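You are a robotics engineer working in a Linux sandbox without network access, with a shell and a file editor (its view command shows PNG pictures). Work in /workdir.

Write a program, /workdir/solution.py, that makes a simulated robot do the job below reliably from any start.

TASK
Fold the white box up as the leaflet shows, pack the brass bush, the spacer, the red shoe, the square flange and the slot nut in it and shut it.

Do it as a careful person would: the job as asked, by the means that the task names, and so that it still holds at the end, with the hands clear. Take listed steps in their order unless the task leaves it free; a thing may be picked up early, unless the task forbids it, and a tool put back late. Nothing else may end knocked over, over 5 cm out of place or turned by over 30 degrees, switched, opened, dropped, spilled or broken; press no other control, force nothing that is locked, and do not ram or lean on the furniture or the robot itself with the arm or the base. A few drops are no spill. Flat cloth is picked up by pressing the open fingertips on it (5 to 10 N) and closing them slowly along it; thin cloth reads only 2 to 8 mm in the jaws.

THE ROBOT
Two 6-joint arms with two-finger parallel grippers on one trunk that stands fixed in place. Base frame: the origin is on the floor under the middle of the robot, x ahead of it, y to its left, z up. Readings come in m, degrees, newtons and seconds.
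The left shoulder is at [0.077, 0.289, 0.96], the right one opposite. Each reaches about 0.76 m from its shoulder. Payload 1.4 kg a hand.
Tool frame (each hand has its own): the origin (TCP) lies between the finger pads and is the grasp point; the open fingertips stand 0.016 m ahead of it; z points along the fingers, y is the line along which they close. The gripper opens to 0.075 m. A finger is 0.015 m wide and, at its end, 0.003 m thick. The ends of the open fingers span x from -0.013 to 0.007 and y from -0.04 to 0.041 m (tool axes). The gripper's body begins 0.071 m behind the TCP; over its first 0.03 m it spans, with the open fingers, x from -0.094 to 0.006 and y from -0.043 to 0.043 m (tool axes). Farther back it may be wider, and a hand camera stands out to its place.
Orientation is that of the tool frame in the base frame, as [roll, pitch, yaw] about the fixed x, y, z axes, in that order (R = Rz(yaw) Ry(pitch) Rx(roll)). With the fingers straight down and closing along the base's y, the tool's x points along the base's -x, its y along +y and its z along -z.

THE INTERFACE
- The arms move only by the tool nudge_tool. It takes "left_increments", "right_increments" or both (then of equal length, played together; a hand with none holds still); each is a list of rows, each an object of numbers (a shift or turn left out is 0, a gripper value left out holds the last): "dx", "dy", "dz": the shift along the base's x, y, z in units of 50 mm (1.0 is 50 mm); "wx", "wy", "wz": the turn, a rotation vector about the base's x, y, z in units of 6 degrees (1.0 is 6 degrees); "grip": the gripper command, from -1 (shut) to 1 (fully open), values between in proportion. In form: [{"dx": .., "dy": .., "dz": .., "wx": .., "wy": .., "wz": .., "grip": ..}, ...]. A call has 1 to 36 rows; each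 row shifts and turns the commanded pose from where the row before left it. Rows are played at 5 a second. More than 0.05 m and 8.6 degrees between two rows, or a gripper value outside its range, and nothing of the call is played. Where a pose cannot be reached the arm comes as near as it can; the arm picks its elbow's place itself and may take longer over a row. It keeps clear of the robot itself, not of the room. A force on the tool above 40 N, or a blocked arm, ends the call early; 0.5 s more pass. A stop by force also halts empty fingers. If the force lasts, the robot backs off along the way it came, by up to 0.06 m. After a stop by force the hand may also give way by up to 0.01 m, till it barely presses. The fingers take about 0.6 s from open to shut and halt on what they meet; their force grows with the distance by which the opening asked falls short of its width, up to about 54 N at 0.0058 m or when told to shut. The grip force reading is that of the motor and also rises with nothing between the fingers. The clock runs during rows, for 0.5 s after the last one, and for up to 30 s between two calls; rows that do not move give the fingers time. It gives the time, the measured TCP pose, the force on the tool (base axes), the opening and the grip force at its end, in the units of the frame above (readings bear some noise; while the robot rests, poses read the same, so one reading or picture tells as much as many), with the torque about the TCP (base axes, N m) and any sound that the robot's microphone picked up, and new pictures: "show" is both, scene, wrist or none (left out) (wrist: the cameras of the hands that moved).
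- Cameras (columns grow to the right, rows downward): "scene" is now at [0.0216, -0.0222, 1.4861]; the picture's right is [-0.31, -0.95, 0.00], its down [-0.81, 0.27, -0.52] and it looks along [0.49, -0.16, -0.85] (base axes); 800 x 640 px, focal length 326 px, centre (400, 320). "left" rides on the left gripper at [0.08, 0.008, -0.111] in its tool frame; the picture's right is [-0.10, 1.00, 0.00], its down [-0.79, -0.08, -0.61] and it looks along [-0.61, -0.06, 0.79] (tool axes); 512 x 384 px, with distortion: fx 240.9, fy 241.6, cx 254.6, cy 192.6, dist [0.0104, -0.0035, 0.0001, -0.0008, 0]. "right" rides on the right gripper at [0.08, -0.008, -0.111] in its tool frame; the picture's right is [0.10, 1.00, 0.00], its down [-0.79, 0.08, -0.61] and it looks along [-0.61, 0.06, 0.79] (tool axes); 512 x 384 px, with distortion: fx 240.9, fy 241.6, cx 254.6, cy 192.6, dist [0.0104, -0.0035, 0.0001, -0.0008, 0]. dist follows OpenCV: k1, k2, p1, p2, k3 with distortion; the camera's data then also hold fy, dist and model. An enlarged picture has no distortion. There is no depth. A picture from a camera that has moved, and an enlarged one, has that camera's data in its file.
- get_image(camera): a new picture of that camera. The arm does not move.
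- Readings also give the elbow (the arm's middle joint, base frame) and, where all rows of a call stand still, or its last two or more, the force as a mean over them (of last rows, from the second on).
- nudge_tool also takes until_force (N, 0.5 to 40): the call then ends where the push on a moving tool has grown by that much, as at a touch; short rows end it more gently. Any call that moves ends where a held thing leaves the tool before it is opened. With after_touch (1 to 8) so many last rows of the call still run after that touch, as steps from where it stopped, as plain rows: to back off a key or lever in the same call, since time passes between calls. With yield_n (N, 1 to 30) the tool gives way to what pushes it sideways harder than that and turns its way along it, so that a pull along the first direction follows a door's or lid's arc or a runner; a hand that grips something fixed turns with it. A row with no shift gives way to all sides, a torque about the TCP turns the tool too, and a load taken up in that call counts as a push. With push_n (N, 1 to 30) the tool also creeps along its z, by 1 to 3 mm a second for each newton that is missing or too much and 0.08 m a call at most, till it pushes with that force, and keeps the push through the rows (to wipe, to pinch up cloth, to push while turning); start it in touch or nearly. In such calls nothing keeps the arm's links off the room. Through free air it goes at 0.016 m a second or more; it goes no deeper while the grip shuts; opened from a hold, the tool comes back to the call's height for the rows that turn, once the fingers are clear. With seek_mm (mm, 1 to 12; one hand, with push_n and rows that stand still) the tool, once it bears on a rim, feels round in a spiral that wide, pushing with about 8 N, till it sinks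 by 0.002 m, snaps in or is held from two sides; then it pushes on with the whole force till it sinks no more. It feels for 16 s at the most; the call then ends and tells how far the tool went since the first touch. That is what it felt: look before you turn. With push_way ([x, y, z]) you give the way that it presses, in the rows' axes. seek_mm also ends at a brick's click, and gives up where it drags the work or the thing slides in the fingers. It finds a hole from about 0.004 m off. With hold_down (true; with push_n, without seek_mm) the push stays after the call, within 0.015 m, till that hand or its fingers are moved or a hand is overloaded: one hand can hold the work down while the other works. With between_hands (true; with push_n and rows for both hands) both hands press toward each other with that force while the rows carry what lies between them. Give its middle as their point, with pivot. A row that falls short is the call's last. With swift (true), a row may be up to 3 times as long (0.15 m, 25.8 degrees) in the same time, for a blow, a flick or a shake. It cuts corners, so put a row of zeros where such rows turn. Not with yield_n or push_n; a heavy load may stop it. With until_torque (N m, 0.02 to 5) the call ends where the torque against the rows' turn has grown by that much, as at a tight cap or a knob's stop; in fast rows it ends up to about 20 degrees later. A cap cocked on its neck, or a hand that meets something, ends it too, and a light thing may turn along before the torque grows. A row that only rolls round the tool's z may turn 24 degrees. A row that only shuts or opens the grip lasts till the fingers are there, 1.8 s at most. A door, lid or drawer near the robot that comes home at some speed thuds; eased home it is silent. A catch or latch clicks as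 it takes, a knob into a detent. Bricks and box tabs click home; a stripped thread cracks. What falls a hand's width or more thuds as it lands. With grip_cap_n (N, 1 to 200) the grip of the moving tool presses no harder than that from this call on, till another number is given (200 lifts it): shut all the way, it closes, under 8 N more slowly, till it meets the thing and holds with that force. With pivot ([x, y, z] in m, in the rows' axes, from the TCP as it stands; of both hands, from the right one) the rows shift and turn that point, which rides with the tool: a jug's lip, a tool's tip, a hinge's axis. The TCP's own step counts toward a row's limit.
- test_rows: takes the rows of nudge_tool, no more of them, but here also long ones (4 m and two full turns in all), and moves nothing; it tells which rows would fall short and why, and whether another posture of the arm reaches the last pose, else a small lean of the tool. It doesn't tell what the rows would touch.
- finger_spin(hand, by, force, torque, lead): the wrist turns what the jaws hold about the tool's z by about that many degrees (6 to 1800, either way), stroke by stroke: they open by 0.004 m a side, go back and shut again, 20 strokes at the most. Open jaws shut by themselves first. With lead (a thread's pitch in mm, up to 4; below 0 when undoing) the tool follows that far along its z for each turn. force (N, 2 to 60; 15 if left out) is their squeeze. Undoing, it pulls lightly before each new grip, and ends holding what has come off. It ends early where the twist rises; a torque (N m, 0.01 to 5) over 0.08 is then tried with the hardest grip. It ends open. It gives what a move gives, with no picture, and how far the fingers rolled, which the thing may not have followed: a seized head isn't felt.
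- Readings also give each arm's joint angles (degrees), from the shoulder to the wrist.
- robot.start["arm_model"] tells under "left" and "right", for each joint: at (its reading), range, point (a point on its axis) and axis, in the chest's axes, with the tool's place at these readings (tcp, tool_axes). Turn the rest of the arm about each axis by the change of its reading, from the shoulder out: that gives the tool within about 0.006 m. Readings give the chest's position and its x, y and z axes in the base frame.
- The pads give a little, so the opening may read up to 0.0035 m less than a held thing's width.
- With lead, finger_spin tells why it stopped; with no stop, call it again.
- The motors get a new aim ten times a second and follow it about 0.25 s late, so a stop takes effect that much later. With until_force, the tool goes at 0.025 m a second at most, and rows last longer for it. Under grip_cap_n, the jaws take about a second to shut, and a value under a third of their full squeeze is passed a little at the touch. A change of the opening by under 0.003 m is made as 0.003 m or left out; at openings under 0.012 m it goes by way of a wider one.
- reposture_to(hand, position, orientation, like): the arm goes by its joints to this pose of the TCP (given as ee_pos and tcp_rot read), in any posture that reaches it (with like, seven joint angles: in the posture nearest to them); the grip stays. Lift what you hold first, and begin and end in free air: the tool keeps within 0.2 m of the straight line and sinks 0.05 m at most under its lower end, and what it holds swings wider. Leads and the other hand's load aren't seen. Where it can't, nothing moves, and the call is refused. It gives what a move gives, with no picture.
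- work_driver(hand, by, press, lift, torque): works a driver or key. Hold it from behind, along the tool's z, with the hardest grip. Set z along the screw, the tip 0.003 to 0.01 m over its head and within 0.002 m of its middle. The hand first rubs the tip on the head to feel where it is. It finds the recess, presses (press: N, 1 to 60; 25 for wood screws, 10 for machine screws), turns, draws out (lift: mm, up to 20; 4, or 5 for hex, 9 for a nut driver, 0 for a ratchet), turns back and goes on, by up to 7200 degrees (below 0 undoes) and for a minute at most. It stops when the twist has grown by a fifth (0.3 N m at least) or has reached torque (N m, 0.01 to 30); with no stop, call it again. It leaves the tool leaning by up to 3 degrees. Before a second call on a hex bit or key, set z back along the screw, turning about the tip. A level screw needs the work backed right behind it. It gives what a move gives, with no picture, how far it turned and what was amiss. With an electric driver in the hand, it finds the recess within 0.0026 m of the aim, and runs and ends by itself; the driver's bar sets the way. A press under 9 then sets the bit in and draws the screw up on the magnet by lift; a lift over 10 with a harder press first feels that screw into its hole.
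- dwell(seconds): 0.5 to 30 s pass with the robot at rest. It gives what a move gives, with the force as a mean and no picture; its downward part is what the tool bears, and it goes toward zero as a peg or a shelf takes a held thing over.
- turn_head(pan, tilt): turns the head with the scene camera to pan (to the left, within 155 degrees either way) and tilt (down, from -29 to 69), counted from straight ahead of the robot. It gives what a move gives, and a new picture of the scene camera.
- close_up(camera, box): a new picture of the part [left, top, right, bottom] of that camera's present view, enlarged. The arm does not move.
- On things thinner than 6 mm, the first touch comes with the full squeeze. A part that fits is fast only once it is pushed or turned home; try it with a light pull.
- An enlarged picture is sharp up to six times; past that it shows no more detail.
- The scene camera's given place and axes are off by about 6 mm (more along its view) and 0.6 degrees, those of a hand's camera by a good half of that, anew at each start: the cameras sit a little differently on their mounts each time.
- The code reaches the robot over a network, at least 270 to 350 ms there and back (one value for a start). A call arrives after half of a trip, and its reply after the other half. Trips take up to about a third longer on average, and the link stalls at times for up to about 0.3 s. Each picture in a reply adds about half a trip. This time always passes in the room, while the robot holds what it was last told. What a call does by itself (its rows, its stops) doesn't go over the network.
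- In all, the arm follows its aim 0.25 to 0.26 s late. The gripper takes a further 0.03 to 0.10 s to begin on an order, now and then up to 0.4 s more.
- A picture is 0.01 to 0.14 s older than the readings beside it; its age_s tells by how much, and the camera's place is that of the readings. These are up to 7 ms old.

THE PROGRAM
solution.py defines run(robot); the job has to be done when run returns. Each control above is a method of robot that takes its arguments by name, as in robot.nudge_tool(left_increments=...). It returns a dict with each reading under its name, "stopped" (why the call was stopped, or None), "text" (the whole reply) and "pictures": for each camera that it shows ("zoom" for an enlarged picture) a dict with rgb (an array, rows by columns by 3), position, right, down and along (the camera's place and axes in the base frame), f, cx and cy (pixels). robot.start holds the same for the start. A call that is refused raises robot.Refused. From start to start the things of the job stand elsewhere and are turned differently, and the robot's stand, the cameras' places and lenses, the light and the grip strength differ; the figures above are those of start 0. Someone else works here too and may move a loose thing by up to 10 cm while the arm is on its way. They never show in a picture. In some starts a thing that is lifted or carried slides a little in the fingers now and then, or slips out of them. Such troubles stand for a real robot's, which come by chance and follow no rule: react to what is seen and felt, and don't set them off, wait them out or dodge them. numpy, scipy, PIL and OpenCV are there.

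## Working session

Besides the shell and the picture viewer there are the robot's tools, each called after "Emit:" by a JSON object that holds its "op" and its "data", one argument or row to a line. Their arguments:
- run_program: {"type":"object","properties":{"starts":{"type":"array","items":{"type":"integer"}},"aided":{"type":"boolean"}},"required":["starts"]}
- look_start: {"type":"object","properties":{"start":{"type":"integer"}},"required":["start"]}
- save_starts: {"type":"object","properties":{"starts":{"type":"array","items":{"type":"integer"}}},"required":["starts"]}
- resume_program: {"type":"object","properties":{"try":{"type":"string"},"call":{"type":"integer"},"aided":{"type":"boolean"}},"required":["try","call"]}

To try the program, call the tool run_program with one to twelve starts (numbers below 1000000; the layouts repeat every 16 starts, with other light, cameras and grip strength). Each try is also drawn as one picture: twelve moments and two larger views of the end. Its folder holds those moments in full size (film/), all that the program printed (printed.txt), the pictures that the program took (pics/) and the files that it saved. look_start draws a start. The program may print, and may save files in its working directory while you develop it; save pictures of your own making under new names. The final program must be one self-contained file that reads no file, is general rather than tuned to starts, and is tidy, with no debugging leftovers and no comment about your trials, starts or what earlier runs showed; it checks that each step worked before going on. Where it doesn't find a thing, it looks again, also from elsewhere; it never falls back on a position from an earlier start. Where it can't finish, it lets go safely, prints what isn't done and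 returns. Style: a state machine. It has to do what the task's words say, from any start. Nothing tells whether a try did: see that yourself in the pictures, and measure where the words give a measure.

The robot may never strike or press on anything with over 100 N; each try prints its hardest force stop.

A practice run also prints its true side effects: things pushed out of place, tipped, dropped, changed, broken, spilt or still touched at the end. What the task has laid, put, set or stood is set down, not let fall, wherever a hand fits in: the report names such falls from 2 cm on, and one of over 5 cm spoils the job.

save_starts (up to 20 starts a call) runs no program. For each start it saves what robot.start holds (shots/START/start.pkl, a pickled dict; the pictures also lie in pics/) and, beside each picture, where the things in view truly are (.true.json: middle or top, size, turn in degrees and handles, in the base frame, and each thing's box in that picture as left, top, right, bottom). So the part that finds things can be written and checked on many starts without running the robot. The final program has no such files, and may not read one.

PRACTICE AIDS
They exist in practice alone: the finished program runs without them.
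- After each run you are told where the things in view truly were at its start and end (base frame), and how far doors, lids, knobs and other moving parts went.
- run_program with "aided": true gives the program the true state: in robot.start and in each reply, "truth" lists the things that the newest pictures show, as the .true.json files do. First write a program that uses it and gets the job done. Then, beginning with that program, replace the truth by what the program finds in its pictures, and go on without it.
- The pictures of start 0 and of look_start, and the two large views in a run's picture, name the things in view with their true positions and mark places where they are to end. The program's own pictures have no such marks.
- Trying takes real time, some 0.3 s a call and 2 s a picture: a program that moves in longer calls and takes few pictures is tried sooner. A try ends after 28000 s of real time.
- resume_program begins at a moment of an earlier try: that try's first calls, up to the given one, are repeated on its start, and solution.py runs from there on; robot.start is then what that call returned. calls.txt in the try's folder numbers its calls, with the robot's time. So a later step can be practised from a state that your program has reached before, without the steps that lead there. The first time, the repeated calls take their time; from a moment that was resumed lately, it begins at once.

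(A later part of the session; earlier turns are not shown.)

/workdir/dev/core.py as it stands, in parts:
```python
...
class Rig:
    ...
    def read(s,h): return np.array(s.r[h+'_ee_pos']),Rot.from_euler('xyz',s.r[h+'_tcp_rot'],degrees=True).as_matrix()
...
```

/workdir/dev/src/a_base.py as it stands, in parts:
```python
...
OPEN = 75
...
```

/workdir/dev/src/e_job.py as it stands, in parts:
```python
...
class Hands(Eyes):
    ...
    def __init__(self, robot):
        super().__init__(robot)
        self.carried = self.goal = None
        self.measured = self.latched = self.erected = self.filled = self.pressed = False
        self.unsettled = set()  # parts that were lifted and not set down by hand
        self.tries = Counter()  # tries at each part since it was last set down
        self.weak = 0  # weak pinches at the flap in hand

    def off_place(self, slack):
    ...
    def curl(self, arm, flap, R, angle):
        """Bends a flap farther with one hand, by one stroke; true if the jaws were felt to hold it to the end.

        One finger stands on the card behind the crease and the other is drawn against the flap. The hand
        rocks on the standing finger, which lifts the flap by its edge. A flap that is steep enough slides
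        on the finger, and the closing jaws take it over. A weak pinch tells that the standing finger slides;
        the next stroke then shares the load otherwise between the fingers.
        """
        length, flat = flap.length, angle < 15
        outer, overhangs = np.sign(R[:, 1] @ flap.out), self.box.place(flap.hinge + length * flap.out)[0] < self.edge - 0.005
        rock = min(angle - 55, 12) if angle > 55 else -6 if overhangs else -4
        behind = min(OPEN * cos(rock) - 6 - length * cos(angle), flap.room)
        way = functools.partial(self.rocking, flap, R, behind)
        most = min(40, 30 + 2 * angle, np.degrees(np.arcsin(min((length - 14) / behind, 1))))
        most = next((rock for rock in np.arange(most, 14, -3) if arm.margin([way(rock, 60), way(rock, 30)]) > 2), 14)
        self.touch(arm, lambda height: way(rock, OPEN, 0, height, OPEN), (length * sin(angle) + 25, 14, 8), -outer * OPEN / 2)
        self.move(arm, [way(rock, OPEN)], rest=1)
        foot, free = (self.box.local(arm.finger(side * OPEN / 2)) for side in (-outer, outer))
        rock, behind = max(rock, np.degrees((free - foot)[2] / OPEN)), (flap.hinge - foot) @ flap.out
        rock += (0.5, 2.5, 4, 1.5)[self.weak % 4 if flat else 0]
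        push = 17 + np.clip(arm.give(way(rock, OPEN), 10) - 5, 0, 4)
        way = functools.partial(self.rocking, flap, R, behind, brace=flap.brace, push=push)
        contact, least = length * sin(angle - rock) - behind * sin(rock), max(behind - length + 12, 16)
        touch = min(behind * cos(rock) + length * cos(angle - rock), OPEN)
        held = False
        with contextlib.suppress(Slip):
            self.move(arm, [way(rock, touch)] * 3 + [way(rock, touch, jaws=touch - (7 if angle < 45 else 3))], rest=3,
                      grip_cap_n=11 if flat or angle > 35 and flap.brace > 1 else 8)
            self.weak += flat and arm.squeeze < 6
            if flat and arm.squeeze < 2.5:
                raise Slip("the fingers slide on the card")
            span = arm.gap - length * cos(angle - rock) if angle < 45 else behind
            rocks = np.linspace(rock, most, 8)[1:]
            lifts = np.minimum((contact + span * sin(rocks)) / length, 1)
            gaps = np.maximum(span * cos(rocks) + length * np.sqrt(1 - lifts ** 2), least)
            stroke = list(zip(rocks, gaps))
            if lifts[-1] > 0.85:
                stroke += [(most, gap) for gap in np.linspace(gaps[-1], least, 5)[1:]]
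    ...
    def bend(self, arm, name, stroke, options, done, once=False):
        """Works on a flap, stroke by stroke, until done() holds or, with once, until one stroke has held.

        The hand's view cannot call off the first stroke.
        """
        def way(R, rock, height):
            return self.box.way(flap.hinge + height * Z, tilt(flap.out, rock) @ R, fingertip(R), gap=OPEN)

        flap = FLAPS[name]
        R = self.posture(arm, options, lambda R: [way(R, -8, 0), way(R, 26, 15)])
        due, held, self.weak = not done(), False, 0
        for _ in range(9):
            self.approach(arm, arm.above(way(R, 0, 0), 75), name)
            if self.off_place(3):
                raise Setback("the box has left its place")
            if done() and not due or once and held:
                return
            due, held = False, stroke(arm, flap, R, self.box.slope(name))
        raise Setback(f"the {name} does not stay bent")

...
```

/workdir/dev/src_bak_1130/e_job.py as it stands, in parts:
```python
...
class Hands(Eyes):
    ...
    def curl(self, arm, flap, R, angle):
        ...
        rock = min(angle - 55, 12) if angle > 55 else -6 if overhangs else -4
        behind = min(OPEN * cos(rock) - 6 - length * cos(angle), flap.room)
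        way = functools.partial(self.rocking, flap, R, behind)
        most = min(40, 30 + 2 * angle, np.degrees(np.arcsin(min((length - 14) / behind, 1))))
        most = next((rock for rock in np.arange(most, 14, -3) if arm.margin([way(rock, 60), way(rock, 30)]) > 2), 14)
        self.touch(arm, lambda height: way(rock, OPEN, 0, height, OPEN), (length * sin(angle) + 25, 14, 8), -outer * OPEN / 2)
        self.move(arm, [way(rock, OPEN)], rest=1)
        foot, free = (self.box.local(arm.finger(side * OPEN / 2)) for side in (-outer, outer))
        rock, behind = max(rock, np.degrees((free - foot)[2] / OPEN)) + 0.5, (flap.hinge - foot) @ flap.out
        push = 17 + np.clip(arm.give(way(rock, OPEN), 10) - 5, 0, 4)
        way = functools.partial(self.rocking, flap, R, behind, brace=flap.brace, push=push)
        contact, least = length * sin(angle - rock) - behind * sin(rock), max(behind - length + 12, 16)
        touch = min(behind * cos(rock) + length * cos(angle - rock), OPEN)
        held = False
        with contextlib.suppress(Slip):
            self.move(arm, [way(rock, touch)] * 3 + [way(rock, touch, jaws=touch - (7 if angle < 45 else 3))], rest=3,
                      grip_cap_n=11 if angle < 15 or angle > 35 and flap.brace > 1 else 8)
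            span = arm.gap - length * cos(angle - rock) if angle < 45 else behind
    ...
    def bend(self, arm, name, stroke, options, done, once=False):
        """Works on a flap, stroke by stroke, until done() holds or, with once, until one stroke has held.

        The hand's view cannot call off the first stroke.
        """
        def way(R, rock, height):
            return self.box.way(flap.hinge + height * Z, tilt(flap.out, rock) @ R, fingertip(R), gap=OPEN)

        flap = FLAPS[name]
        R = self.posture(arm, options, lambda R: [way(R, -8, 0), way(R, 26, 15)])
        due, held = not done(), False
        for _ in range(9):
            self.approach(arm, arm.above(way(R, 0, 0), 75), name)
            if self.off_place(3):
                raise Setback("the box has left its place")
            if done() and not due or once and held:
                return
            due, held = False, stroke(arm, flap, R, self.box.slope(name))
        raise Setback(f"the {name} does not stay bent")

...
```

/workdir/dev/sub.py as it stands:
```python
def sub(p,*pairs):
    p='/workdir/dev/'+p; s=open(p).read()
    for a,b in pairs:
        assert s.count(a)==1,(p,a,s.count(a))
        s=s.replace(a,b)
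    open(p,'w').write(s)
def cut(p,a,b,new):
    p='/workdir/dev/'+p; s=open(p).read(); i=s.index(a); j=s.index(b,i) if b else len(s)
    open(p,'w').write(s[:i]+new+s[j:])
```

```bash
cd /workdir/dev; cat > /tmp/e1.py <<'EOF'
exec(open('/workdir/dev/sub.py').read())
sub('src/e_job.py',
 ("        self.weak = 0  # weak pinches at the flap in hand\n",""),
 ("""        on the finger, and the closing jaws take it over. A weak pinch tells that the standing finger slides;
        the next stroke then shares the load otherwise between the fingers.
""","""        on the finger, and the closing jaws take it over.
"""),
 ("rock, behind = max(rock, np.degrees((free - foot)[2] / OPEN)), (flap.hinge - foot) @ flap.out\n        rock += (0.5, 2.5, 4, 1.5)[self.weak % 4 if flat else 0]\n",
  "rock, behind = max(rock, np.degrees((free - foot)[2] / OPEN)) + 0.5, (flap.hinge - foot) @ flap.out\n"),
 ("            self.weak += flat and arm.squeeze < 6\n",""),
 ("due, held, self.weak = not done(), False, 0","due, held = not done(), False"))
EOF
python3 /tmp/e1.py; grep -n "weak" src/*; diff <(sed -n '/def curl/,/def sweep/p' src/e_job.py) <(sed -n '/def curl/,/def sweep/p' src_bak_1130/e_job.py); cat src/a_base.py src/b_box.py
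```

```text
8c8
<         length, flat = flap.length, angle < 15
---
>         length = flap.length
26,28c26
<                       grip_cap_n=11 if flat or angle > 35 and flap.brace > 1 else 8)
<             if flat and arm.squeeze < 2.5:
<                 raise Slip("the fingers slide on the card")
---
>                       grip_cap_n=11 if angle < 15 or angle > 35 and flap.brace > 1 else 8)
"""Folds the white mailer box, packs five parts in it and shuts it.

The box frame has its origin on the table under the middle of the floor, Y toward the front wall and
Z up. Places in it are given in millimetres, places in the base frame in metres, angles in degrees.
"""
import contextlib
import copy
import functools
import itertools
import re
from collections import Counter, deque, namedtuple

import cv2
import numpy as np
from scipy.ndimage import map_coordinates
from scipy.spatial import ConvexHull
from scipy.spatial.transform import Rotation

X, Y, Z = np.eye(3)


class Setback(Exception):
    """A step did not work; it may be tried again."""


class Slip(Setback):
    """The jaws have lost their hold."""


# ---------------------------------------------------------------------------------------- geometry

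def vec(*values):
    return np.array(values, float)


def unit(v):
    return v / (np.linalg.norm(v, axis=-1, keepdims=True) + 1e-12)


def dot(a, b):
    return (a * b).sum(-1, keepdims=True)


def sin(degrees):
    return np.sin(np.radians(degrees))


def cos(degrees):
    return np.cos(np.radians(degrees))


def wrap(degrees, period=360):
    return (degrees + period / 2) % period - period / 2


def skew(v):
    return np.array([[0, -v[2], v[1]], [v[2], 0, -v[0]], [-v[1], v[0], 0]])


def exp_rot(v):
    return cv2.Rodrigues(np.array(v, float))[0]


def log_rot(R):
    return Rotation.from_matrix(R).as_rotvec()


def turn(axis, degrees):
    return exp_rot(axis * np.radians(degrees))


def tilt(toward, degrees):
    """The turn that swings hanging fingers toward a level direction."""
    return turn(np.cross(toward, Z), degrees)


def hanging(x_axis):
    """Tool orientation with the fingers straight down."""
    return np.c_[x_axis, np.cross(-Z, x_axis), -Z]


def ahead(lean):
    """Tool orientation with the jaws along Y and the fingers leaning toward X."""
    return tilt(X, lean) @ hanging(-X)


def corners(xs, ys, zs):
    return np.array([(x, y, z) for x in xs for y in ys for z in zs], float)


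# -------------------------------------------------------------------------------------------- arms

OPEN = 75

# A tool pose in the base frame, the opening in mm (None keeps it) and the wrench that the tool exerts.
Way = namedtuple("Way", "p R gap load", defaults=(None, np.zeros(6)))


def between(start, goal, share):
    return Way(start.p + share * (goal.p - start.p), exp_rot(share * log_rot(goal.R @ start.R.T)) @ start.R,
               goal.gap, start.load + share * (goal.load - start.load))


def fingertip(R, y=0.0):
    """The lowest point of a finger's end (tool axes, mm) at the place y along the jaws."""
    return vec(np.clip(-40 * R[2, 0], -6, 6), y, 16)


def hand_hulls(gap):
    """Convex pieces of a hand (tool axes, mm): two fingers, rail, motor and camera."""
    sections = ((16, -6, 6.5, 0, 3), (-35, -53, 7, 1, 17), (-54, -95, 7.5, 2, 24), (-72, -95, 7.5, 2, 27))
    fingers = [np.vstack([corners((x0, x1), (side * (gap / 2 + y0), side * (gap / 2 + y1)), (z,))
                          for z, x0, x1, y0, y1 in sections]) for side in (1, -1)]
    return fingers + [corners((-95, 8), (-43, 43), (-92, -65)), corners((-74, -14), (-30, 30), (-190, -92)),
                      corners((-14, 95), (-20, 20), (-132, -100))]


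def clearance(way, points):
    """About how many millimetres the hand stays away from points."""
    local = np.c_[1000 * (points - way.p) @ way.R, np.ones(len(points))]
    return min((local @ ConvexHull(hull).equations.T).max(1).min() for hull in hand_hulls(way.gap))


class Arm:
    """Kinematics of one arm, a fitted model of how it differs from its readings, and its command."""

    JOINTS = [0, 1, 3, 4, 5, 6]
    STIFFNESS = vec(320, 360, 320, 16, 14, 10)
    FLEX = vec(1, 1, 1, 12, 12, 12) / 1000
    SEED = vec(20, 20, 100, 50, 90, 0)
    BULK = np.vstack(hand_hulls(0)[2:]) / 1000

    def __init__(self, name, start):
        model, chest = start["arm_model"][name], vec(*start["chest position"])
        self.name = name
        self.zero, self.range, self.points, axes = (
            np.array(model[key], float)[self.JOINTS] for key in ("at", "range", "point", "axis"))
        self.points += chest
        self.axes = axes / np.linalg.norm(axes, axis=1)[:, None]
        self.tcp = model["tcp"] + chest
        self.tool = Rotation.from_matrix(np.transpose(model["tool_axes"])).as_matrix()
        self.errors = np.zeros(24)
        self.lessons = []
        self.trim = np.zeros(3)
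        self.vigour, self.adrift = 1.0, False
        self.update(start)
        self.yield_command()

    def update(self, reply):
        self.q = vec(*reply[self.name + "_joint angles"])[self.JOINTS]
        self.gap, self.squeeze = 1000 * reply[self.name + "_finger_gap"], reply[self.name + "_grip_force"]
        self.read = (vec(*reply[self.name + "_ee_pos"]),
                     Rotation.from_euler("xyz", reply[self.name + "_tcp_rot"], degrees=True).as_matrix())

    def yield_command(self):
        """Takes the present pose as the commanded one, as the robot does after a stop."""
        self.command, self.aim = self.read, self.pose()

    def pose(self):
        error = self.error(self.q)
        return Way(self.read[0] + error[3:], exp_rot(error[:3]) @ self.read[1])

    def chain(self, q):
        R, t, points, axes = np.eye(3), np.zeros(3), [], []
        for point, axis, angle in zip(self.points, self.axes, np.radians(q - self.zero)):
            points.append(R @ point + t)
            axes.append(R @ axis)
            step = exp_rot(axes[-1] * angle)
            R, t = step @ R, step @ (t - points[-1]) + points[-1]
        p, points, axes = R @ self.tcp + t, np.array(points), np.array(axes)
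        return p, R @ self.tool, points, np.vstack([np.cross(axes, p - points).T, axes.T])

    def solve(self, p, R, q=SEED):
        """Joint angles for a pose as read, and whether they reach it."""
        weight = vec(1, 1, 1, 0.2, 0.2, 0.2)
        for _ in range(60):
            now_p, now_R, _, J = self.chain(q)
            miss = weight * np.r_[p - now_p, log_rot(R @ now_R.T)]
            if np.linalg.norm(miss) < 1e-4:
                break
            J = J * weight[:, None]
            step = np.degrees(J.T @ np.linalg.solve(J @ J.T + 1e-4 * np.eye(6), miss))
            q, before = np.clip(q + step * min(1, 20 / np.abs(step).max()), *self.range.T), q
            if np.abs(q - before).max() < 1e-2:
                break
        return q, np.linalg.norm(miss) < 1e-3

    def basis(self, q):
        """Turn and shift of the hand per unit of joint offset, sag, shoulder error and camera mount."""
        p, R, points, J = self.chain(q)
        masses = ((1, 1.3, points[1:3].mean(0)), (2, 1.0, points[2:4].mean(0)), (3, 0.45, points[4]),
                  (4, 0.4, points[5]), (5, 0.7, p + R @ vec(-0.04, 0, -0.09)))
        gravity = [sum(-9.8 * mass * (at - points[j]) @ np.cross(Z, J[3:, j]) for link, mass, at in masses
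                       if link >= j) for j in range(6)]
        J, one, none = np.roll(J, 3, 0), np.eye(3), np.zeros((3, 3))
        return np.hstack([J * 0.03, J * gravity * [0, 0.001, 0.001, 0.008, 0.008, 0.008],
                          np.vstack([one, -skew(p - self.points[0])]) * 0.012, np.vstack([none, one]) * 0.01,
                          np.vstack([R, skew(R @ vec(0.08, 0, -0.111)) @ R]) * 0.006, np.vstack([none, R]) * 0.005])

    def error(self, q):
        return self.basis(q)[:, :18] @ self.errors[:18]

    def learn(self, rows, misses):
        """Refits the error model with more measurements, each scaled by its uncertainty."""
        self.lessons.append((rows, rows @ self.errors + misses))
        A, b = (np.concatenate(part) for part in zip(*self.lessons))
        self.errors = np.linalg.solve(A.T @ A + np.eye(len(self.errors)), A.T @ b)

    def finger(self, y=0.0):
        """Where a fingertip is, with the links bent by their load."""
        hand = self.pose()
        lever, flex = hand.R @ fingertip(hand.R, y) / 1000, self.chain(self.q)[3] @ (self.FLEX * self.torques())
        return hand.p + lever - flex[:3] - np.cross(flex[3:], lever)

    def feel(self, height, y=0.0):
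        """Learns from a fingertip that is pressed on something of known height."""
        tip = self.finger(y)
        row = np.r_[np.cross(tip - self.read[0], Z), Z] @ self.basis(self.q) * (np.arange(24) < 18)
        if abs(height - tip[2]) < 0.008:
            self.learn(row[None] / 0.001, vec(height - tip[2]) / 0.001)

    def order(self, way, q=SEED):
        """The pose to command so that the tool truly stands at a way and exerts its load, the joints, their room."""
        for _ in range(2):
            error = self.error(q)
            p, R = way.p - error[3:], exp_rot(-error[:3]) @ way.R
            q, reached = self.solve(p, R, q)
        now_p, now_R, _, J = self.chain(q)
        wound = q + np.degrees(self.vigour * J.T @ way.load * (1 / self.STIFFNESS + self.FLEX))
        wound_p, wound_R = self.chain(wound)[:2]
        room = min(np.min([q, wound] - self.range[:, 0]), np.min(self.range[:, 1] - [q, wound]), q[2] / 2 - 10)
        bulk = wound_p + self.BULK @ wound_R.T
        off_trunk = 1000 * np.maximum(bulk[:, 0] - 0.16, np.abs(bulk[:, 1]) - 0.24).min()
        room = max(min(room, off_trunk - 6), 0) if reached and off_trunk > 0 else -1.0
        return (p + self.trim + wound_p - now_p, wound_R @ now_R.T @ R), q, room

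    def give(self, way, push):
        """The millimetres by which the arm yields to a downward push of a fingertip that does not slide."""
        J = self.chain(self.order(way)[1])[3][:3]
        return 1000 * self.vigour * push / np.linalg.inv(J * (1 / self.STIFFNESS + self.FLEX) @ J.T)[2, 2]

    def margin(self, ways):
        """The least room in degrees that the joints have at these ways; below zero if out of reach."""
        least, q = 90.0, self.SEED
        for way in ways:
            _, q, room = self.order(way, q)
            least = min(least, room)
            if least < 0:
                break
        return least

    def way_at(self, q, gap=None):
        (p, R), error = self.chain(q)[:2], self.error(q)
        return Way(p + error[3:], exp_rot(error[:3]) @ R, gap)

    def above(self, way, height):
        """An unloaded way some millimetres over this one; drawn toward the shoulder or leaning where joints run out."""
        inward = unit((self.points[0] - way.p) * (1, 1, 0))
        for share in (0, 0.15, 0.3):
            option = Way(way.p + (Z + share * inward) * height / 1000, way.R, way.gap)
            if self.margin([option]) > 3:
                return option
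        q = self.order(way)[1]
        for _ in range(6):
            miss = way.p + Z * height / 1000 - self.way_at(q).p
            q[:3] += np.degrees(np.linalg.lstsq(self.chain(q)[3][:3, :3], miss, rcond=0.05)[0])
            q = np.clip(q, np.maximum(self.range[:, 0] + 4, vec(-180, -180, 28, -180, -180, -180)), self.range[:, 1] - 4)
        return self.way_at(q, way.gap)

    def torques(self):
        """What the joints exert, from how far they lag behind their command."""
        p, R = self.chain(self.q)[:2]
        wound = self.solve(self.command[0] - self.trim + p - self.read[0], self.command[1] @ self.read[1].T @ R, self.q)[0]
        return self.STIFFNESS * np.radians(wound - self.q)

    def effort(self):
        """The force that the tool exerts."""
        J, weight = self.chain(self.q)[3], 1 / vec(0.8, 1.0, 0.8, 0.15, 0.12, 0.1)
        return np.linalg.lstsq(J[:3].T * weight[:, None], self.torques() * weight, rcond=None)[0]


# --------------------------------------------------------------------------------------------- box

CARD, WALL, LID = 2.8, 49.3, 153.1
Panel = namedtuple("Panel", "parent hinge out outline")


def make_panels():
    """The flat blank: each panel's parent, a point of its crease, the way it sticks out, its outline."""
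    def both(half):
        return half + [(-x, y) for x, y in half[::-1]]

    panels = {
        "floor": (None, (0, 0), Y, both([(86.5, -81.5), (86.5, 81.5)])),
        "front": ("floor", (0, 81.5), Y, both([(87, 81.5), (87, 130.7)])),
        "top": ("front", (0, 130.7), Y, both([(83.4, 130.7), (83.4, 137.4)])),
        "inner": ("top", (0, 137.4), Y,
                  both([(83.4, 137.4), (81.2, 183.7), (65, 183.7), (63, 186.6), (31, 186.6), (29, 183.7)])),
        "back": ("floor", (0, -81.5), -Y, both([(86.5, -130.9), (86.5, -81.5)])),
        "lid": ("back", (0, -130.9), -Y, both([(82.5, -284), (82.5, -130.9)])),
        "tuck": ("lid", (0, -284), -Y, both([(65.4, -323), (76.4, -284)]))}
    for sign, side in ((1, "far"), (-1, "near")):
        for name, parent, (hinge_x, hinge_y), out, outline in (
                (side, "floor", (86.5, 0), sign * X, [(86.5, -78.5), (135.7, -78.5), (135.7, 78.5), (86.5, 78.5)]),
                (side + " front ear", side, (86.5, 78.5), Y,
                 [(89.7, 78.5), (133.7, 78.5), (133.7, 117.5), (124.3, 137.6), (89.7, 137.6)]),
                (side + " back ear", side, (86.5, -78.5), -Y,
                 [(89.7, -135), (124.3, -135), (133.7, -114.5), (133.7, -78.5), (89.7, -78.5)]),
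                (side + " wing", "lid", (82.5, -215), sign * X,
                 [(82.5, -136.5), (82.5, -277), (122.6, -261), (122.6, -181), (114, -165), (106, -153),
                  (98, -145), (90, -139.5)])):
            panels[name] = (parent, (sign * hinge_x, hinge_y), out, [(sign * x, y) for x, y in outline][::sign])
    return {name: Panel(parent, vec(*hinge, CARD / 2), out, np.array(outline, "f4"))
            for name, (parent, hinge, out, outline) in panels.items()}


def make_rim(step=3):
    """Points on the panels' outlines: panel number, place, outward normal and whether the card is cut there."""
    rim = []
    for number, outline in [*enumerate(panel.outline for panel in PANELS.values()), *((0, slot) for slot in SLOTS)]:
        for a, b in zip(outline, np.roll(outline, -1, 0)):
            count = int(np.linalg.norm(b - a) / step)
            normal = unit(b - a)[::-1] * (1, -1)
            for k in range(count):
                point = a + (b - a) * (k + 0.5) / count
                beyond = tuple(map(float, point + 0.6 * normal))
                cut = any(outline is slot for slot in SLOTS) or all(
                    cv2.pointPolygonTest(panel.outline, beyond, False) < 0 for panel in PANELS.values())
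                rim.append((number, *point, *normal, cut))
    rim = np.array(rim)
    flat = np.zeros((len(rim), 1))
    return rim[:, 0].astype(int), np.c_[rim[:, 1:3], flat + CARD / 2], np.c_[rim[:, 3:5], flat], rim[:, 5] > 0


def make_chart():
    """The number of the panel at each millimetre of the flat blank, 255 beside it."""
    chart = np.full((700, 700), 255, "u1")
    for number, outline in [*enumerate(panel.outline for panel in PANELS.values()), *((255, slot) for slot in SLOTS)]:
        cv2.fillPoly(chart, [((outline + 350) * 16).astype("i4")], number, shift=4)
    return chart


PANELS = make_panels()
SLOTS = [np.array([(x - 18, 72.4), (x - 18, 76.7), (x + 18, 76.7), (x + 18, 72.4)], "f4") for x in (47, -47)]
RIM_PANEL, RIM_POINT, RIM_NORMAL, RIM_CUT = make_rim()
CHART = make_chart()


def hangs_on(name, hinge):
    return name == hinge or name is not None and hangs_on(PANELS[name].parent, hinge)


CARRIED = np.array([[hangs_on(name, hinge) for hinge in PANELS] for name in PANELS])

# How a flap is bent: where on its crease, the way it sticks out, its length, how far behind the crease a finger may
# stand, the pull that keeps this finger there, the angle and force of the last press, and the angle to be kept.
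Flap = namedtuple("Flap", "hinge out length room brace peak press enough")
SIDES, LID_FLAPS = ("far", "near"), ("far wing", "near wing", "tuck")
FLAPS = {"top": Flap(PANELS["top"].hinge, Y, 53, 44, 4, 154, 6, 56),
         "tuck": Flap(PANELS["tuck"].hinge, -Y, 39, 49, 1, 122, 0, 46),
         **{side: Flap(PANELS[side].hinge - 50 * Y, PANELS[side].out, WALL, 59, 4, 165, 19, 80) for side in SIDES},
         **{wing: Flap(PANELS[wing].hinge - 5 * Y, PANELS[wing].out, 40.1, 50, 1, 174, 14, 94)
            for wing in ("far wing", "near wing")}}


def set_after(peak):
    """The angle that a crease keeps after it was bent this far."""
    return 0.6 * max(peak - 15, 0)


class Box:
    """Where the box stands and how far each crease is bent."""

    def __init__(self, x, y, yaw, table, angles=None):
        self.origin, self.yaw, self.R = vec(x, y, table), yaw, turn(Z, yaw)
        self.angles = dict(angles or dict.fromkeys(PANELS, 0.0))

    def changed(self, shift=(0, 0, 0), **angles):
        return Box(*(self.origin[:2] + shift[:2]), self.yaw + shift[2], self.origin[2], {**self.angles, **angles})

    def moved(self, pivot, shift, spin):
        """The box shifted and turned about one of its points."""
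        turned = self.changed((0, 0, spin))
        return turned.changed((*(self.place(pivot) + shift - turned.place(pivot))[:2], 0))

    def slope(self, name):
        """How far a flap is bent; the top counts as one with the inner wall, and the back with the lid."""
        return self.angles[name] + self.angles[{"top": "inner", "back": "lid"}.get(name, "floor")]

    def place(self, point):
        return self.origin + point @ self.R.T / 1000

    def local(self, p):
        return 1000 * (p - self.origin) @ self.R

    def way(self, point, R, tip, force=np.zeros(3), gap=None):
        """The way that puts a point of the tool (tip) on a point of the box and exerts a force there."""
        R, force = self.R @ R, self.R @ force
        lever = R @ tip / 1000
        return Way(self.place(point) - lever, R, gap, np.r_[force, np.cross(lever, force)])

    def frames(self):
        """For each panel the turn and shift from the flat blank to its present place in the box frame."""
        frames = {None: (np.eye(3), np.zeros(3))}
        for name, panel in PANELS.items():
            R, t = frames[panel.parent]
            bend = tilt(panel.out, self.angles[name])
            frames[name] = R @ bend, R @ (panel.hinge - bend @ panel.hinge) + t
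        return tuple(np.array(part) for part in zip(*(frames[name] for name in PANELS)))

    def edges(self):
        """The rim points in the box frame."""
        R, t = (part[RIM_PANEL] for part in self.frames)
        return np.einsum("nij,nj->ni", R, RIM_POINT) + t

    def covers(self, eye, targets):
        """For rays from the eye to targets (box frame), the share of the way at which they first meet card."""
        R, t = self.frames
        start, along = (eye - t)[:, None] @ R, (targets - eye) @ R
        share = (CARD / 2 * (1 + np.sign(start[..., 2] - CARD / 2)) - start[..., 2]) / (along[..., 2] + 1e-9)
        column, row = (np.clip(start[..., k] + share * along[..., k] + 350.5, 0, 699).astype(int) for k in (0, 1))
        return np.where((CHART[row, column] == np.arange(len(R))[:, None]) & (share > 0), share, np.inf).min(0)


# ------------------------------------------------------------------------------------------- parts

class Part(namedtuple("Part", "round tiers bore colour tolerance slot")):
    """Whether it is round, its length and width at some heights, its bore (all mm), its tint and its place in the box."""

    @property
    def length(self):
        return self.tiers[0][0]

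    def span(self, across):
        return self.tiers[0][0 if across else 1]

    def rings(self, yaw):
        """Points (mm) round each tier, and the level directions out of them."""
        ring = CIRCLE if self.round else CIRCLE / np.abs(CIRCLE).max(1, keepdims=True)
        rings = np.array([ring * (length / 2, width / 2, 0) + height * Z for length, width, height in self.tiers])
        return rings @ turn(Z, yaw).T, (ring if self.round else np.trunc(ring)) @ turn(Z, yaw).T

    def silhouette(self, yaw, sight):
        """Points (mm) at which the part's colour is seen to end along a line of sight, and the directions out of it."""
        rings, out = self.rings(yaw)
        points = rings[dot(rings - sight * rings[..., 2:] / sight[2], out)[..., 0].argmax(0), np.arange(len(out))]
        if self.bore:
            return np.vstack([points, CIRCLE[::2] * self.bore / 2 + self.tiers[-1][2] * Z]), np.vstack([out, -CIRCLE[::2]])
        return points, out


CIRCLE = np.array([(cos(angle), sin(angle), 0) for angle in np.arange(5.625, 360, 11.25)])
PARTS = {
    "brass bush": Part(True, [(38, 38, 0), (38, 38, 3), (28, 28, 20)], 0, (0.04, -0.4, -0.65), (0.08, 0.17, 0.45), (-44, -31)),
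    "spacer": Part(True, [(42, 42, 0), (42, 42, 17)], 0, (-0.48, 0.62, -0.75), (0.17, 0.2, 0.7), (44, -31)),
    "red shoe": Part(False, [(52, 26, 0), (52, 26, 18)], 0, (0.95, 0.05, -0.85), (0.2, 0.2, 0.6), (-38, 31)),
    "square flange": Part(False, [(46, 46, 16)], 26, (-0.15, 0.31, 0.14), (0.06, 0.08, 0.5), (40, 29)),
    "slot nut": Part(False, [(32, 30, 0), (32, 30, 8), (32, 18, 20)], 0, (-0.13, 0.26, -1.6), (0.15, 0.25, 0.35), (-1, -33))}

# The room kept for the other job's things, from the yellow line's front end; the taller ones stand farther back.
NEIGHBOURS = np.vstack([corners((depth - 0.02, depth, depth + 0.02), np.arange(start, 0.3, 0.02), np.arange(top, 0, -0.02))
                        for depth, start, top in ((0.09, 0.095, 0.025), (0.21, 0.045, 0.045), (0.31, 0.045, 0.125))])

# The middle of a part's foot and the heading of its length.
Spot = namedtuple("Spot", "p yaw")


def crown(name, spot):
    """Points round the tiers of a part."""
    return spot.p + np.vstack(PARTS[name].rings(spot.yaw)[0]) / 1000


def grip(place, heading, lean, gap):
    """The way at which the fingers stand on both sides of a part's foot."""
    R = turn(Z, heading) @ ahead(lean)
    middle = R @ vec(0, 0, 8)
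    return Way(place + vec(-middle[0], -middle[1], 4.5 - R[2] @ fingertip(R)) / 1000, R, gap)
```

```bash
cd /workdir/dev; cat src/c_vision.py src/d_cell.py
```

```text
# ------------------------------------------------------------------------------------------ vision

def project(camera, points):
    ray = (points - camera["position"]) @ np.c_[camera["right"], camera["down"], camera["along"]]
    depth = np.maximum(ray[..., 2], 1e-3)
    x, y = ray[..., 0] / depth, ray[..., 1] / depth
    if "dist" in camera:
        k1, k2, p1, p2 = camera["dist"][:4]
        r = np.minimum(x * x + y * y, 4)
        grow = 1 + k1 * r + k2 * r * r
        x, y = x * grow + 2 * p1 * x * y + p2 * (r + 2 * x * x), y * grow + p1 * (r + 2 * y * y) + 2 * p2 * x * y
    return np.stack([camera["cx"] - 0.5 + camera["f"] * x, camera["cy"] - 0.5 + camera.get("fy", camera["f"]) * y], -1)


def corrected(camera, correction, about):
    """The camera turned about a point by the first three numbers and shifted by the last three."""
    R = exp_rot(correction[:3])
    return dict(camera, position=R @ (camera["position"] - about) + about + correction[3:],
                **{axis: R @ camera[axis] for axis in ("right", "down", "along")})


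def sample(image, uv):
    return map_coordinates(image, [uv[..., 1], uv[..., 0]], order=1, mode="nearest")


def paint_hull(mask, camera, points):
    ahead = (points - camera["position"]) @ camera["along"] > 0.01
    if ahead.sum() > 2:
        hull = cv2.convexHull(np.clip(project(camera, points[ahead]), -2e4, 2e4).astype("i4"))
        cv2.fillConvexPoly(mask, hull, 1)


# Points of the box's rim as a picture shows them: their numbers and places in the base frame, the nearest edge's
# place and normal in the picture, how clear that edge is (0 to 1) and a weight for its length.
Edges = namedtuple("Edges", "chosen points uv normal clear weight")

# A box and a correction of the camera that match a picture, the correction's covariance, and the edges found.
Fit = namedtuple("Fit", "box correction doubt edges")

# For each flap the angles that are tried when it is not seen where it should be.
BENDS = {**{side: [{side: angle} for angle in np.arange(0, 112, 2.5)]
            + [{side: angle, side + " front ear": ear, side + " back ear": ear}
               for angle in np.arange(70, 101, 2.5) for ear in (-12, -25, -38)] for side in SIDES},
         "back": [{"back": back, "lid": lid} for back in range(0, 94, 3) for lid in range(0, 96, 4) if lid < back + 20],
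         "top": [{"front": front, "top": min(0.9 * slope, 60 + slope / 7), "inner": slope - min(0.9 * slope, 60 + slope / 7)}
                 for front in range(0, 94, 5) for slope in range(0, 181, 5) if slope < 125 + front],
         **{name: [{name: angle} for angle in range(-60, 115, 3)] for name in PANELS if name.endswith(" ear")},
         **{name: [{name: angle} for angle in np.arange(0, 115, 2.5)] for name in LID_FLAPS}}


def merit(edges):
    return edges.weight @ (edges.clear - 0.4)


def match(edges, among=True):
    """The share of these edges that were found; it is low if there are only few."""
    return np.sum(edges.weight * among * (edges.clear > 0.3)) / (np.sum(edges.weight * among) + 3)


class View:
    """A picture with its camera's best known pose and a mask of what the robot itself hides."""

    def __init__(self, camera, hulls):
        self.camera, self.heeded = camera, np.arange(len(RIM_PANEL))
        self.tone = np.log(cv2.GaussianBlur(camera["rgb"].astype("f4"), (0, 0), 0.7) + 12)
        self.white = 1.7 * self.tone[..., 2] - 0.7 * self.tone[..., 0]
        hidden = np.zeros(self.white.shape, "u1")
        for hull in hulls:
            paint_hull(hidden, camera, hull)
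        self.hidden = cv2.dilate(hidden, np.ones((15, 15), "u1"))
        self.hidden[:4] = self.hidden[-4:] = self.hidden[:, :4] = self.hidden[:, -4:] = 1

    def shows(self, uv):
        return sample(self.hidden, uv) == 0

    def outline(self, box, camera, stride=1):
        """Where white card should be seen to end: rim numbers, places, and directions away from the white and along it.

        A cut edge that faces the camera is a brown band, which may have white on either side.
        """
        chosen, eye = self.heeded[::stride], box.local(camera["position"])
        R, t = (part[RIM_PANEL[chosen]] for part in box.frames)
        middle, outward = (np.einsum("nij,nj->ni", R, flat[chosen]) for flat in (RIM_POINT, RIM_NORMAL))
        sight, cut = unit(eye - middle - t), RIM_CUT[chosen, None]
        face = R[:, :, 2] * np.sign(dot(sight, R[:, :, 2]))
        along = np.cross(face, outward)
        away = unit(np.cross(along, sight))
        front, back = (middle + t + CARD / 2 * side for side in (np.where(cut, face, away), -face))
        in_view = (1 - box.covers(eye, front)) * np.linalg.norm(eye - front, axis=1) < 1.8
        band = cut[:, 0] & (dot(sight, outward)[:, 0] > 0.3)
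        inside, beyond = (np.isfinite(box.covers(eye, place)) for place in (front - 1.5 * away, middle + t + 3 * away))
        first, second = in_view & inside & (band | ~beyond), in_view & band & beyond
        chosen, points, away, along = (np.concatenate([a[first], b[second]]) for a, b in (
            (chosen, chosen), (front, back), (away, -away), (along, along)))
        return chosen, box.place(points), away @ box.R.T, along @ box.R.T

    def edges(self, box, camera, reach, stride=1):
        """Looks for an edge within reach (pixels) of each point of the outline."""
        chosen, points, *directions = self.outline(box, camera, stride)
        uv, away, along = (project(camera, points + step / 1000) for step in (0, *directions))
        normal = unit(along - uv)[:, ::-1] * (1, -1)
        normal *= np.sign(dot(away - uv, normal))
        offsets = np.arange(-reach - 1.5, reach + 1.51, 0.5)
        profile = sample(self.white, uv[:, None] + offsets[:, None] * normal[:, None])
        drop, offsets = profile[:, :-4] - profile[:, 4:], offsets[3:-3]
        before, peak, after = drop[:, :-2], drop[:, 1:-1], drop[:, 2:]
        clear = np.clip((peak - 0.04) / 0.2, 0, 1) * (peak >= np.maximum(before, after)) * np.exp(-(offsets / reach) ** 2)
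        best = np.arange(len(uv)), np.argmax(clear, 1)
        bulge = np.minimum(before[best] - 2 * peak[best] + after[best], -1e-6)
        offset = offsets[best[1]] + 0.25 * np.clip((before[best] - after[best]) / bulge, -2, 2)
        seen, weight = self.shows(uv), np.minimum(np.linalg.norm(along - uv, axis=1), 1.5)
        return Edges(*(part[seen] for part in (chosen, points, uv + offset[:, None] * normal, normal, clear[best], weight)))

    def slide(self, box, reach, swing):
        """The box where the contrast across its outline is best, within a reach (m) and a swing (degrees)."""
        _, points, away, _ = self.outline(box, self.camera, 6)
        count, middle, best = int(np.clip(reach / 0.012, 6, 24)), points.mean(0), []
        shifts = corners(*[np.linspace(-reach, reach, 2 * count + 1)] * 2, [0])
        for spin in np.linspace(-swing, swing, 2 * int(max(swing / 3, 3)) + 1):
            inner, outer = (project(self.camera, (points + side * (0.002 + 0.6 * reach / count) * away - middle) @ turn(Z, spin).T
                                    + middle + shifts[:, None]) for side in (-1, 1))
            step = np.clip(sample(self.white, inner) - sample(self.white, outer), -0.5, 0.5)
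            scores = ((step - 0.12) * (self.shows(inner) & self.shows(outer))).sum(1)
            best.append((scores.max(), spin, shifts[scores.argmax()]))
        _, spin, shift = max(best, key=lambda option: option[0])
        box = box.moved(box.local(middle), shift, spin)
        return self.slide(box, 0.018, 4) if reach > 0.03 else box

    def fit(self, box, about, spread, bend, correction=np.zeros(6), reaches=(8, 6, 4, 3, 2, 2)):
        """Fits a correction of the camera about a point, and the creases' angles; spread and bend are their priors."""
        scale = np.r_[spread, 0, np.full(len(PANELS) - 1, bend)]
        numbers, first = np.r_[correction / spread, np.zeros(len(PANELS))], box
        for reach in reaches:
            camera = corrected(self.camera, (numbers * scale)[:6], about)
            edges, (R, t) = self.edges(box, camera, reach), box.frames
            uv, *moved = (((project(camera, edges.points + step) - edges.uv) * edges.normal).sum(1) for step in (0, *1e-4 * np.eye(3)))
            slope = (np.transpose(moved) - uv[:, None]) / 1e-4
            hinges = box.place(np.einsum("nij,nj->ni", R, [panel.hinge for panel in PANELS.values()]) + t)
            axes = np.einsum("nij,nj->ni", R, [np.cross(panel.out, Z) for panel in PANELS.values()]) @ box.R.T
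            swing = (np.cross(axes, edges.points[:, None] - hinges) * slope[:, None]).sum(2) * CARRIED[RIM_PANEL[edges.chosen]]
            J = np.c_[np.cross(slope, edges.points - about), -slope, np.radians(swing)] * scale
            misses = uv - J @ numbers
            for _ in range(4):
                weight = edges.weight * (edges.clear > 0.1) / (1 + ((misses + J @ numbers) * 4 / reach) ** 2)
                covariance = np.linalg.inv(J.T * weight @ J + np.eye(len(scale)))
                numbers = -covariance @ (J.T * weight @ misses)
            box = first.changed(**{name: first.angles[name] + change for name, change in zip(PANELS, (numbers * scale)[6:])})
        correction = (numbers * scale)[:6]
        return Fit(box, correction, covariance[:6, :6] * np.outer(spread, spread),
                   self.edges(box, corrected(self.camera, correction, about), 2))

    def search(self, fit, flap, about, spread):
        """The best of a fit and of those that start from other likely angles of a flap."""
        camera, fits = corrected(self.camera, fit.correction, about), [self.fit(fit.box, about, spread, 6, fit.correction)]
        options = sorted((fit.box.changed(**angles) for angles in BENDS[flap]),
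                         key=lambda option: -merit(self.edges(option, camera, 5, 2)))
        for _ in range(3):
            fits.append(self.fit(options[0], about, spread, 6, fit.correction))
            options = [option for option in options
                       if max(abs(option.angles[name] - options[0].angles[name]) for name in PANELS) > 8]
        best = max(fits, key=lambda fit: merit(fit.edges))
        return best if merit(best.edges) > merit(fits[0].edges) + 2 else fits[0]

    def track(self, box, about, spread, reach, bent=(), suspect=()):
        """The box as this picture shows it, within reach (m) of where it was, and the share of its outline that matches.

        The bent flaps are searched at all angles, the suspect ones only if they are not seen where they should be.
        """
        rest = copy.copy(self)
        rest.heeded = np.flatnonzero(~CARRIED[:, np.isin(list(PANELS), bent)].any(1)[RIM_PANEL])
        starts = box, rest.slide(box, reach, 4 + 150 * reach)
        fit = max((rest.fit(start, about, spread, 5) for start in starts), key=lambda fit: merit(fit.edges))
        for flap in (*bent, *suspect):
            if flap in bent or match(fit.edges, np.isin(list(PANELS), list(BENDS[flap][0]))[RIM_PANEL[fit.edges.chosen]]) < 0.7:
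                fit = self.search(fit, flap, about, spread)
        found = fit.box.moved(fit.box.local(about), -fit.correction[3:], -np.degrees(fit.correction[2]))
        return found, match(fit.edges)

    def tint(self, box, ground):
        """Redness, blueness and brightness of each pixel, against those of the wood at the bare ones of some places."""
        uv = project(self.camera, ground)
        uv = uv[self.shows(uv) & np.isinf(box.covers(box.local(self.camera["position"]), box.local(ground)))]
        if not len(uv):
            raise Setback("no bare table is in view")
        red, green, blue = (tone - np.median(sample(tone, uv)) for tone in self.tone.transpose(2, 0, 1))
        return np.dstack([red - green, blue - green, (red + green + blue) / 3])

    def seek(self, name, tint, box, places):
        """Where among the places (5 mm apart) a part's colour ends along its outline, and how well (0 to 1)."""
        def scores(places, yaws, width):
            table = []
            for yaw in yaws:
                points, out = part.silhouette(yaw, places.mean(0) - self.camera["position"])
                inner, outer = (sample(unlike, project(self.camera, places[:, None] + (points + side * out) / 1000))
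                                for side in (-width, width))
                table.append((np.clip(outer - inner, -1, 1) * np.clip(3 - inner, 0, 1)).mean(1))
            return np.array(table)

        def refine(place, yaw):
            place = place + CARD / 1000 * Z * np.isfinite(box.covers(box.local(place + Z), box.local(place[None])))
            near = place + corners(*[np.arange(-0.006, 0.0061, 0.001)] * 2, [0])
            yaws = vec(0) if part.round else yaw + np.arange(-15, 16, 3)
            table = scores(near, yaws, 1.5) + scores(near, yaws, 3)
            weight = np.exp(40 * (table - table.max()))
            return Spot(np.average(near, 0, weight.sum(0)), np.average(yaws, 0, weight.sum(1))), table.max() / 2

        part = PARTS[name]
        unlike = np.where(self.hidden, 9, np.linalg.norm((tint - part.colour) / part.tolerance, axis=2))
        alike = (sample(unlike, project(self.camera, places[:, None] + (11 * CIRCLE[::4] + 12 * Z) / 1000)) < 2.5).sum(1)
        places, found = places[alike >= min(3, alike.max())], []
        yaws = vec(0) if part.round else np.arange(0, 90 if part.span(0) == part.span(90) else 180, 15)
        table = scores(places, yaws, 3.5)
        for _ in range(3):
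            turned, best = np.unravel_index(table.argmax(), table.shape)
            found.append(refine(places[best], yaws[turned]))
            table[:, np.linalg.norm(places - places[best], axis=1) < 0.02] = -1
        return max(found, key=lambda option: option[1])



# ------------------------------------------------------------------------------------------ motion

class Cell:
    """The robot: moves along ways and pictures with corrected cameras."""

    def __init__(self, robot):
        self.robot = robot
        self.left, self.right = Arm("left", robot.start), Arm("right", robot.start)
        self.arms = self.left, self.right
        self.scene = robot.start["pictures"]["scene"]
        self.scene_error = np.zeros(6)
        self.clicks = 0
        self.table = self.edge = self.line = self.box = None

    def other(self, arm):
        return self.right if arm is self.left else self.left

    def call(self, control, **arguments):
        try:
            reply = getattr(self.robot, control)(**arguments)
        except self.robot.Refused as refusal:
            raise Setback(f"{control} was refused: {refusal}") from None
        self.clicks += str(reply.get("heard")).count("click")
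        if "left_ee_pos" in reply:
            for arm in self.arms:
                arm.update(reply)
        return reply

    def plan(self, courses, step, swing):
        """Commands that take the arms through their ways on straight lines, step (mm) or swing (degrees) at a time."""
        commands, joints = [], {arm: arm.q for arm in courses}
        for number in range(len(next(iter(courses.values())))):
            legs = {arm: ([arm.aim, *ways][number], ways[number]) for arm, ways in courses.items()}
            count = int(0.98 + max(max(0.5, 1000 * np.linalg.norm(goal.p - start.p) / step,
                                       np.degrees(np.linalg.norm(log_rot(goal.R @ start.R.T))) / swing,
                                       np.linalg.norm((goal.load - start.load)[:3]) / 5) for start, goal in legs.values()))
            for share in np.arange(1, count + 1) / count:
                commands.append({})
                for arm, (start, goal) in legs.items():
                    order, joints[arm], room = arm.order(between(start, goal, share), joints[arm])
                    if room < 0:
                        raise Setback(f"the {arm.name} arm cannot reach far enough")
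                    commands[-1][arm] = Way(*order, goal.gap)
        return commands

    def play(self, commands, holding=False, **options):
        """Sends commands as rows. Card that springs out of the jaws ends a call; the rest is then sent anew."""
        while commands:
            last = {arm: Way(*arm.command) for arm in commands[0]}
            rows, owners = {arm: [] for arm in last}, []
            for number, command in enumerate(commands[:30]):
                deltas = {arm: np.r_[(way.p - last[arm].p) / 0.05, np.degrees(log_rot(way.R @ last[arm].R.T)) / 6]
                          for arm, way in command.items()}
                parts = int(1.02 + max(max(np.linalg.norm(delta[:3]), np.linalg.norm(delta[3:]) / 1.4)
                                       for delta in deltas.values()))
                if len(owners) + parts > 36:
                    break
                for arm, way in command.items():
                    row = dict(zip(("dx", "dy", "dz", "wx", "wy", "wz"), map(float, deltas[arm] / parts)))
                    if way.gap is not None:
                        row["grip"] = float(np.clip(2 * way.gap / OPEN - 1, -1, 1))
                    rows[arm] += [row] * parts
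                owners, last = owners + [number] * parts, command
            resting = {arm: (arm.read, arm.command) for arm in self.arms if arm not in rows}
            reply = self.call("nudge_tool", **{arm.name + "_increments": rows[arm] for arm in rows}, **options)
            trouble = reply["stopped"] or "".join(re.findall(r".*(?:reach|commanded pose).*", reply["text"]))
            if not trouble:
                for arm, way in last.items():
                    arm.command = way[:2]
                commands = commands[owners[-1] + 1:]
                continue
            for arm in rows:
                arm.yield_command()
            for holder, (read, pressing) in resting.items():
                if "commanded pose" in trouble:
                    holder.command = read
                    self.play([{holder: Way(*pressing)}] * 2)
            self.left.adrift = self.right.adrift = True
            row = re.search(r"row (\d+).*left the tool", trouble)
            if not row:
                raise Setback(f"a move was stopped ({trouble})")
            if holding:
                raise Slip("what the jaws held has slipped out")
            commands = commands[owners[int(row[1]) - 1]:]

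    def anchor(self, arm):
        """A stop leaves the commanded pose known only roughly; this sets it anew, in free air."""
        p, R = arm.command
        self.call("reposture_to", hand=arm.name, position=p.tolist(), like=np.insert(arm.q, 2, 0).tolist(),
                  orientation=Rotation.from_matrix(R).as_euler("xyz", degrees=True).tolist())
        arm.adrift = False

    def move(self, arm, ways, step=30, swing=7, rest=0, along=None, **options):
        """Takes an arm through ways, and the other arm at the same time through the ways given as along."""
        courses = {arm: ways, self.other(arm): along} if along else {arm: ways}
        commands = self.plan(courses, step, swing)
        try:
            self.play(commands + commands[-1:] * rest, **options)
        except Setback as trouble:
            if "force" in str(trouble) and any(way.load[2] < -10 for way in ways):
                arm.vigour = max(0.85 * arm.vigour, 0.6)
            raise
        for moved, course in courses.items():
            moved.aim = course[-1]._replace(gap=None)
            if not moved.aim.load.any() and np.linalg.norm(moved.read[0] - moved.command[0]) > 0.04:
                moved.yield_command()
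                moved.adrift = True
                raise Setback(f"the {moved.name} hand has not followed its command")

    def headroom(self, low, high):
        """The height that a hand of this extent keeps over the raised lid and over the things beyond the line."""
        heights = [0]
        if self.line is not None and high[1] > self.line + 0.01 and high[0] > self.edge + 0.2:
            heights.append(self.table + 0.15)
        if self.box and 15 < self.box.slope("back") < 100:
            rim = self.box.place(self.box.edges())
            heights.extend(rim[((rim > low - 0.02) & (rim < high + 0.02))[:, :2].all(1), 2] + 0.015)
        return max(heights)

    def travel(self, arm, goal, **options):
        """Swings the joints evenly to a way in free air, high over what stands in between."""
        def heights(way):
            points = way.p + np.vstack(hand_hulls(OPEN)) @ way.R.T / 1000
            return points[:, 2].min(), self.headroom(points.min(0), points.max(0))

        _, end, room = arm.order(goal)
        if room < 0:
            raise Setback(f"the {arm.name} arm cannot reach far enough")
        begin, ways = arm.order(arm.aim, arm.q)[1], []
        count = int(np.abs(end - begin).max() / 8) + 1
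        for share in np.arange(1, count) / count:
            q = begin + share * (end - begin)
            way = arm.way_at(q, goal.gap)
            low, needed = heights(way)
            dip = max((1 - share) * heights(arm.aim)[0] + share * heights(goal)[0], needed) - low
            raised = arm.above(way, 1000 * dip) if dip > 0.002 else way
            ways.append(raised if arm.order(raised, q)[2] > 0 else way)
        self.move(arm, [*ways, goal], step=40, swing=8, **options)
        if arm.adrift:
            self.anchor(arm)
        else:
            arm.trim = np.clip(arm.trim + 0.2 * (goal.p - arm.pose().p), -0.006, 0.006)

    def rise(self, arm, height):
        """Takes the load off, then lifts the hand by some millimetres."""
        eased = [arm.aim._replace(load=np.zeros(6))] * 2 if arm.aim.load.any() else []
        self.move(arm, [*eased, arm.above(arm.aim, height)])

    def park(self, arm):
        """Swings the arm out to its side, where it hides nothing from the scene camera."""
        aside = Way(*arm.chain(vec(-45, 0, 95, 72, 90, 0))[:2])
        if np.linalg.norm(arm.aim.p - aside.p) > 0.03:
            self.travel(arm, aside)

    def hulls(self):
        """Convex pieces of both arms in the base frame."""
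        cube, pieces = corners(*[(-0.045, 0.045)] * 3), []
        for arm in self.arms:
            hand, joints = arm.pose(), arm.chain(arm.q)[2]
            pieces += [hand.p + hull @ hand.R.T / 1000 for hull in hand_hulls(arm.gap)]
            pieces += [np.vstack([a + cube, b + cube]) for a, b in zip(joints[1:-1], joints[2:])]
        return pieces

    def hand_view(self, arm):
        camera = self.call("get_image", camera=arm.name)["pictures"][arm.name]
        own, hulls = 9 * self.arms.index(arm), self.hulls()
        return View(corrected(camera, arm.basis(arm.q) @ arm.errors, arm.read[0]),
                    hulls[own:own + 3] + hulls[9 - own:18 - own])

    def scene_view(self, middle=None, radius=0.0):
        """A new picture of the scene camera, or of its part round a point."""
        if middle is None:
            camera = self.call("get_image", camera="scene")["pictures"]["scene"]
        else:
            half = self.scene["f"] * radius / np.linalg.norm(middle - self.scene["position"])
            u, v = project(self.scene, middle)
            window = [float(edge) for edge in (u - half, v - 0.8 * half, u + half, v + 0.8 * half)]
            camera = self.call("close_up", camera="scene", box=window)["pictures"]["zoom"]
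        return View(corrected(camera, self.scene_error, self.scene["position"]), self.hulls())

    def face(self, point):
        """Turns the head to a point."""
        ray = point - self.scene["position"]
        pan, down = np.degrees([np.arctan2(ray[1], ray[0]), np.arctan2(-ray[2], np.hypot(*ray[:2]))])
        self.scene = self.call("turn_head", pan=float(pan), tilt=float(min(down, 69)))["pictures"]["scene"]
```

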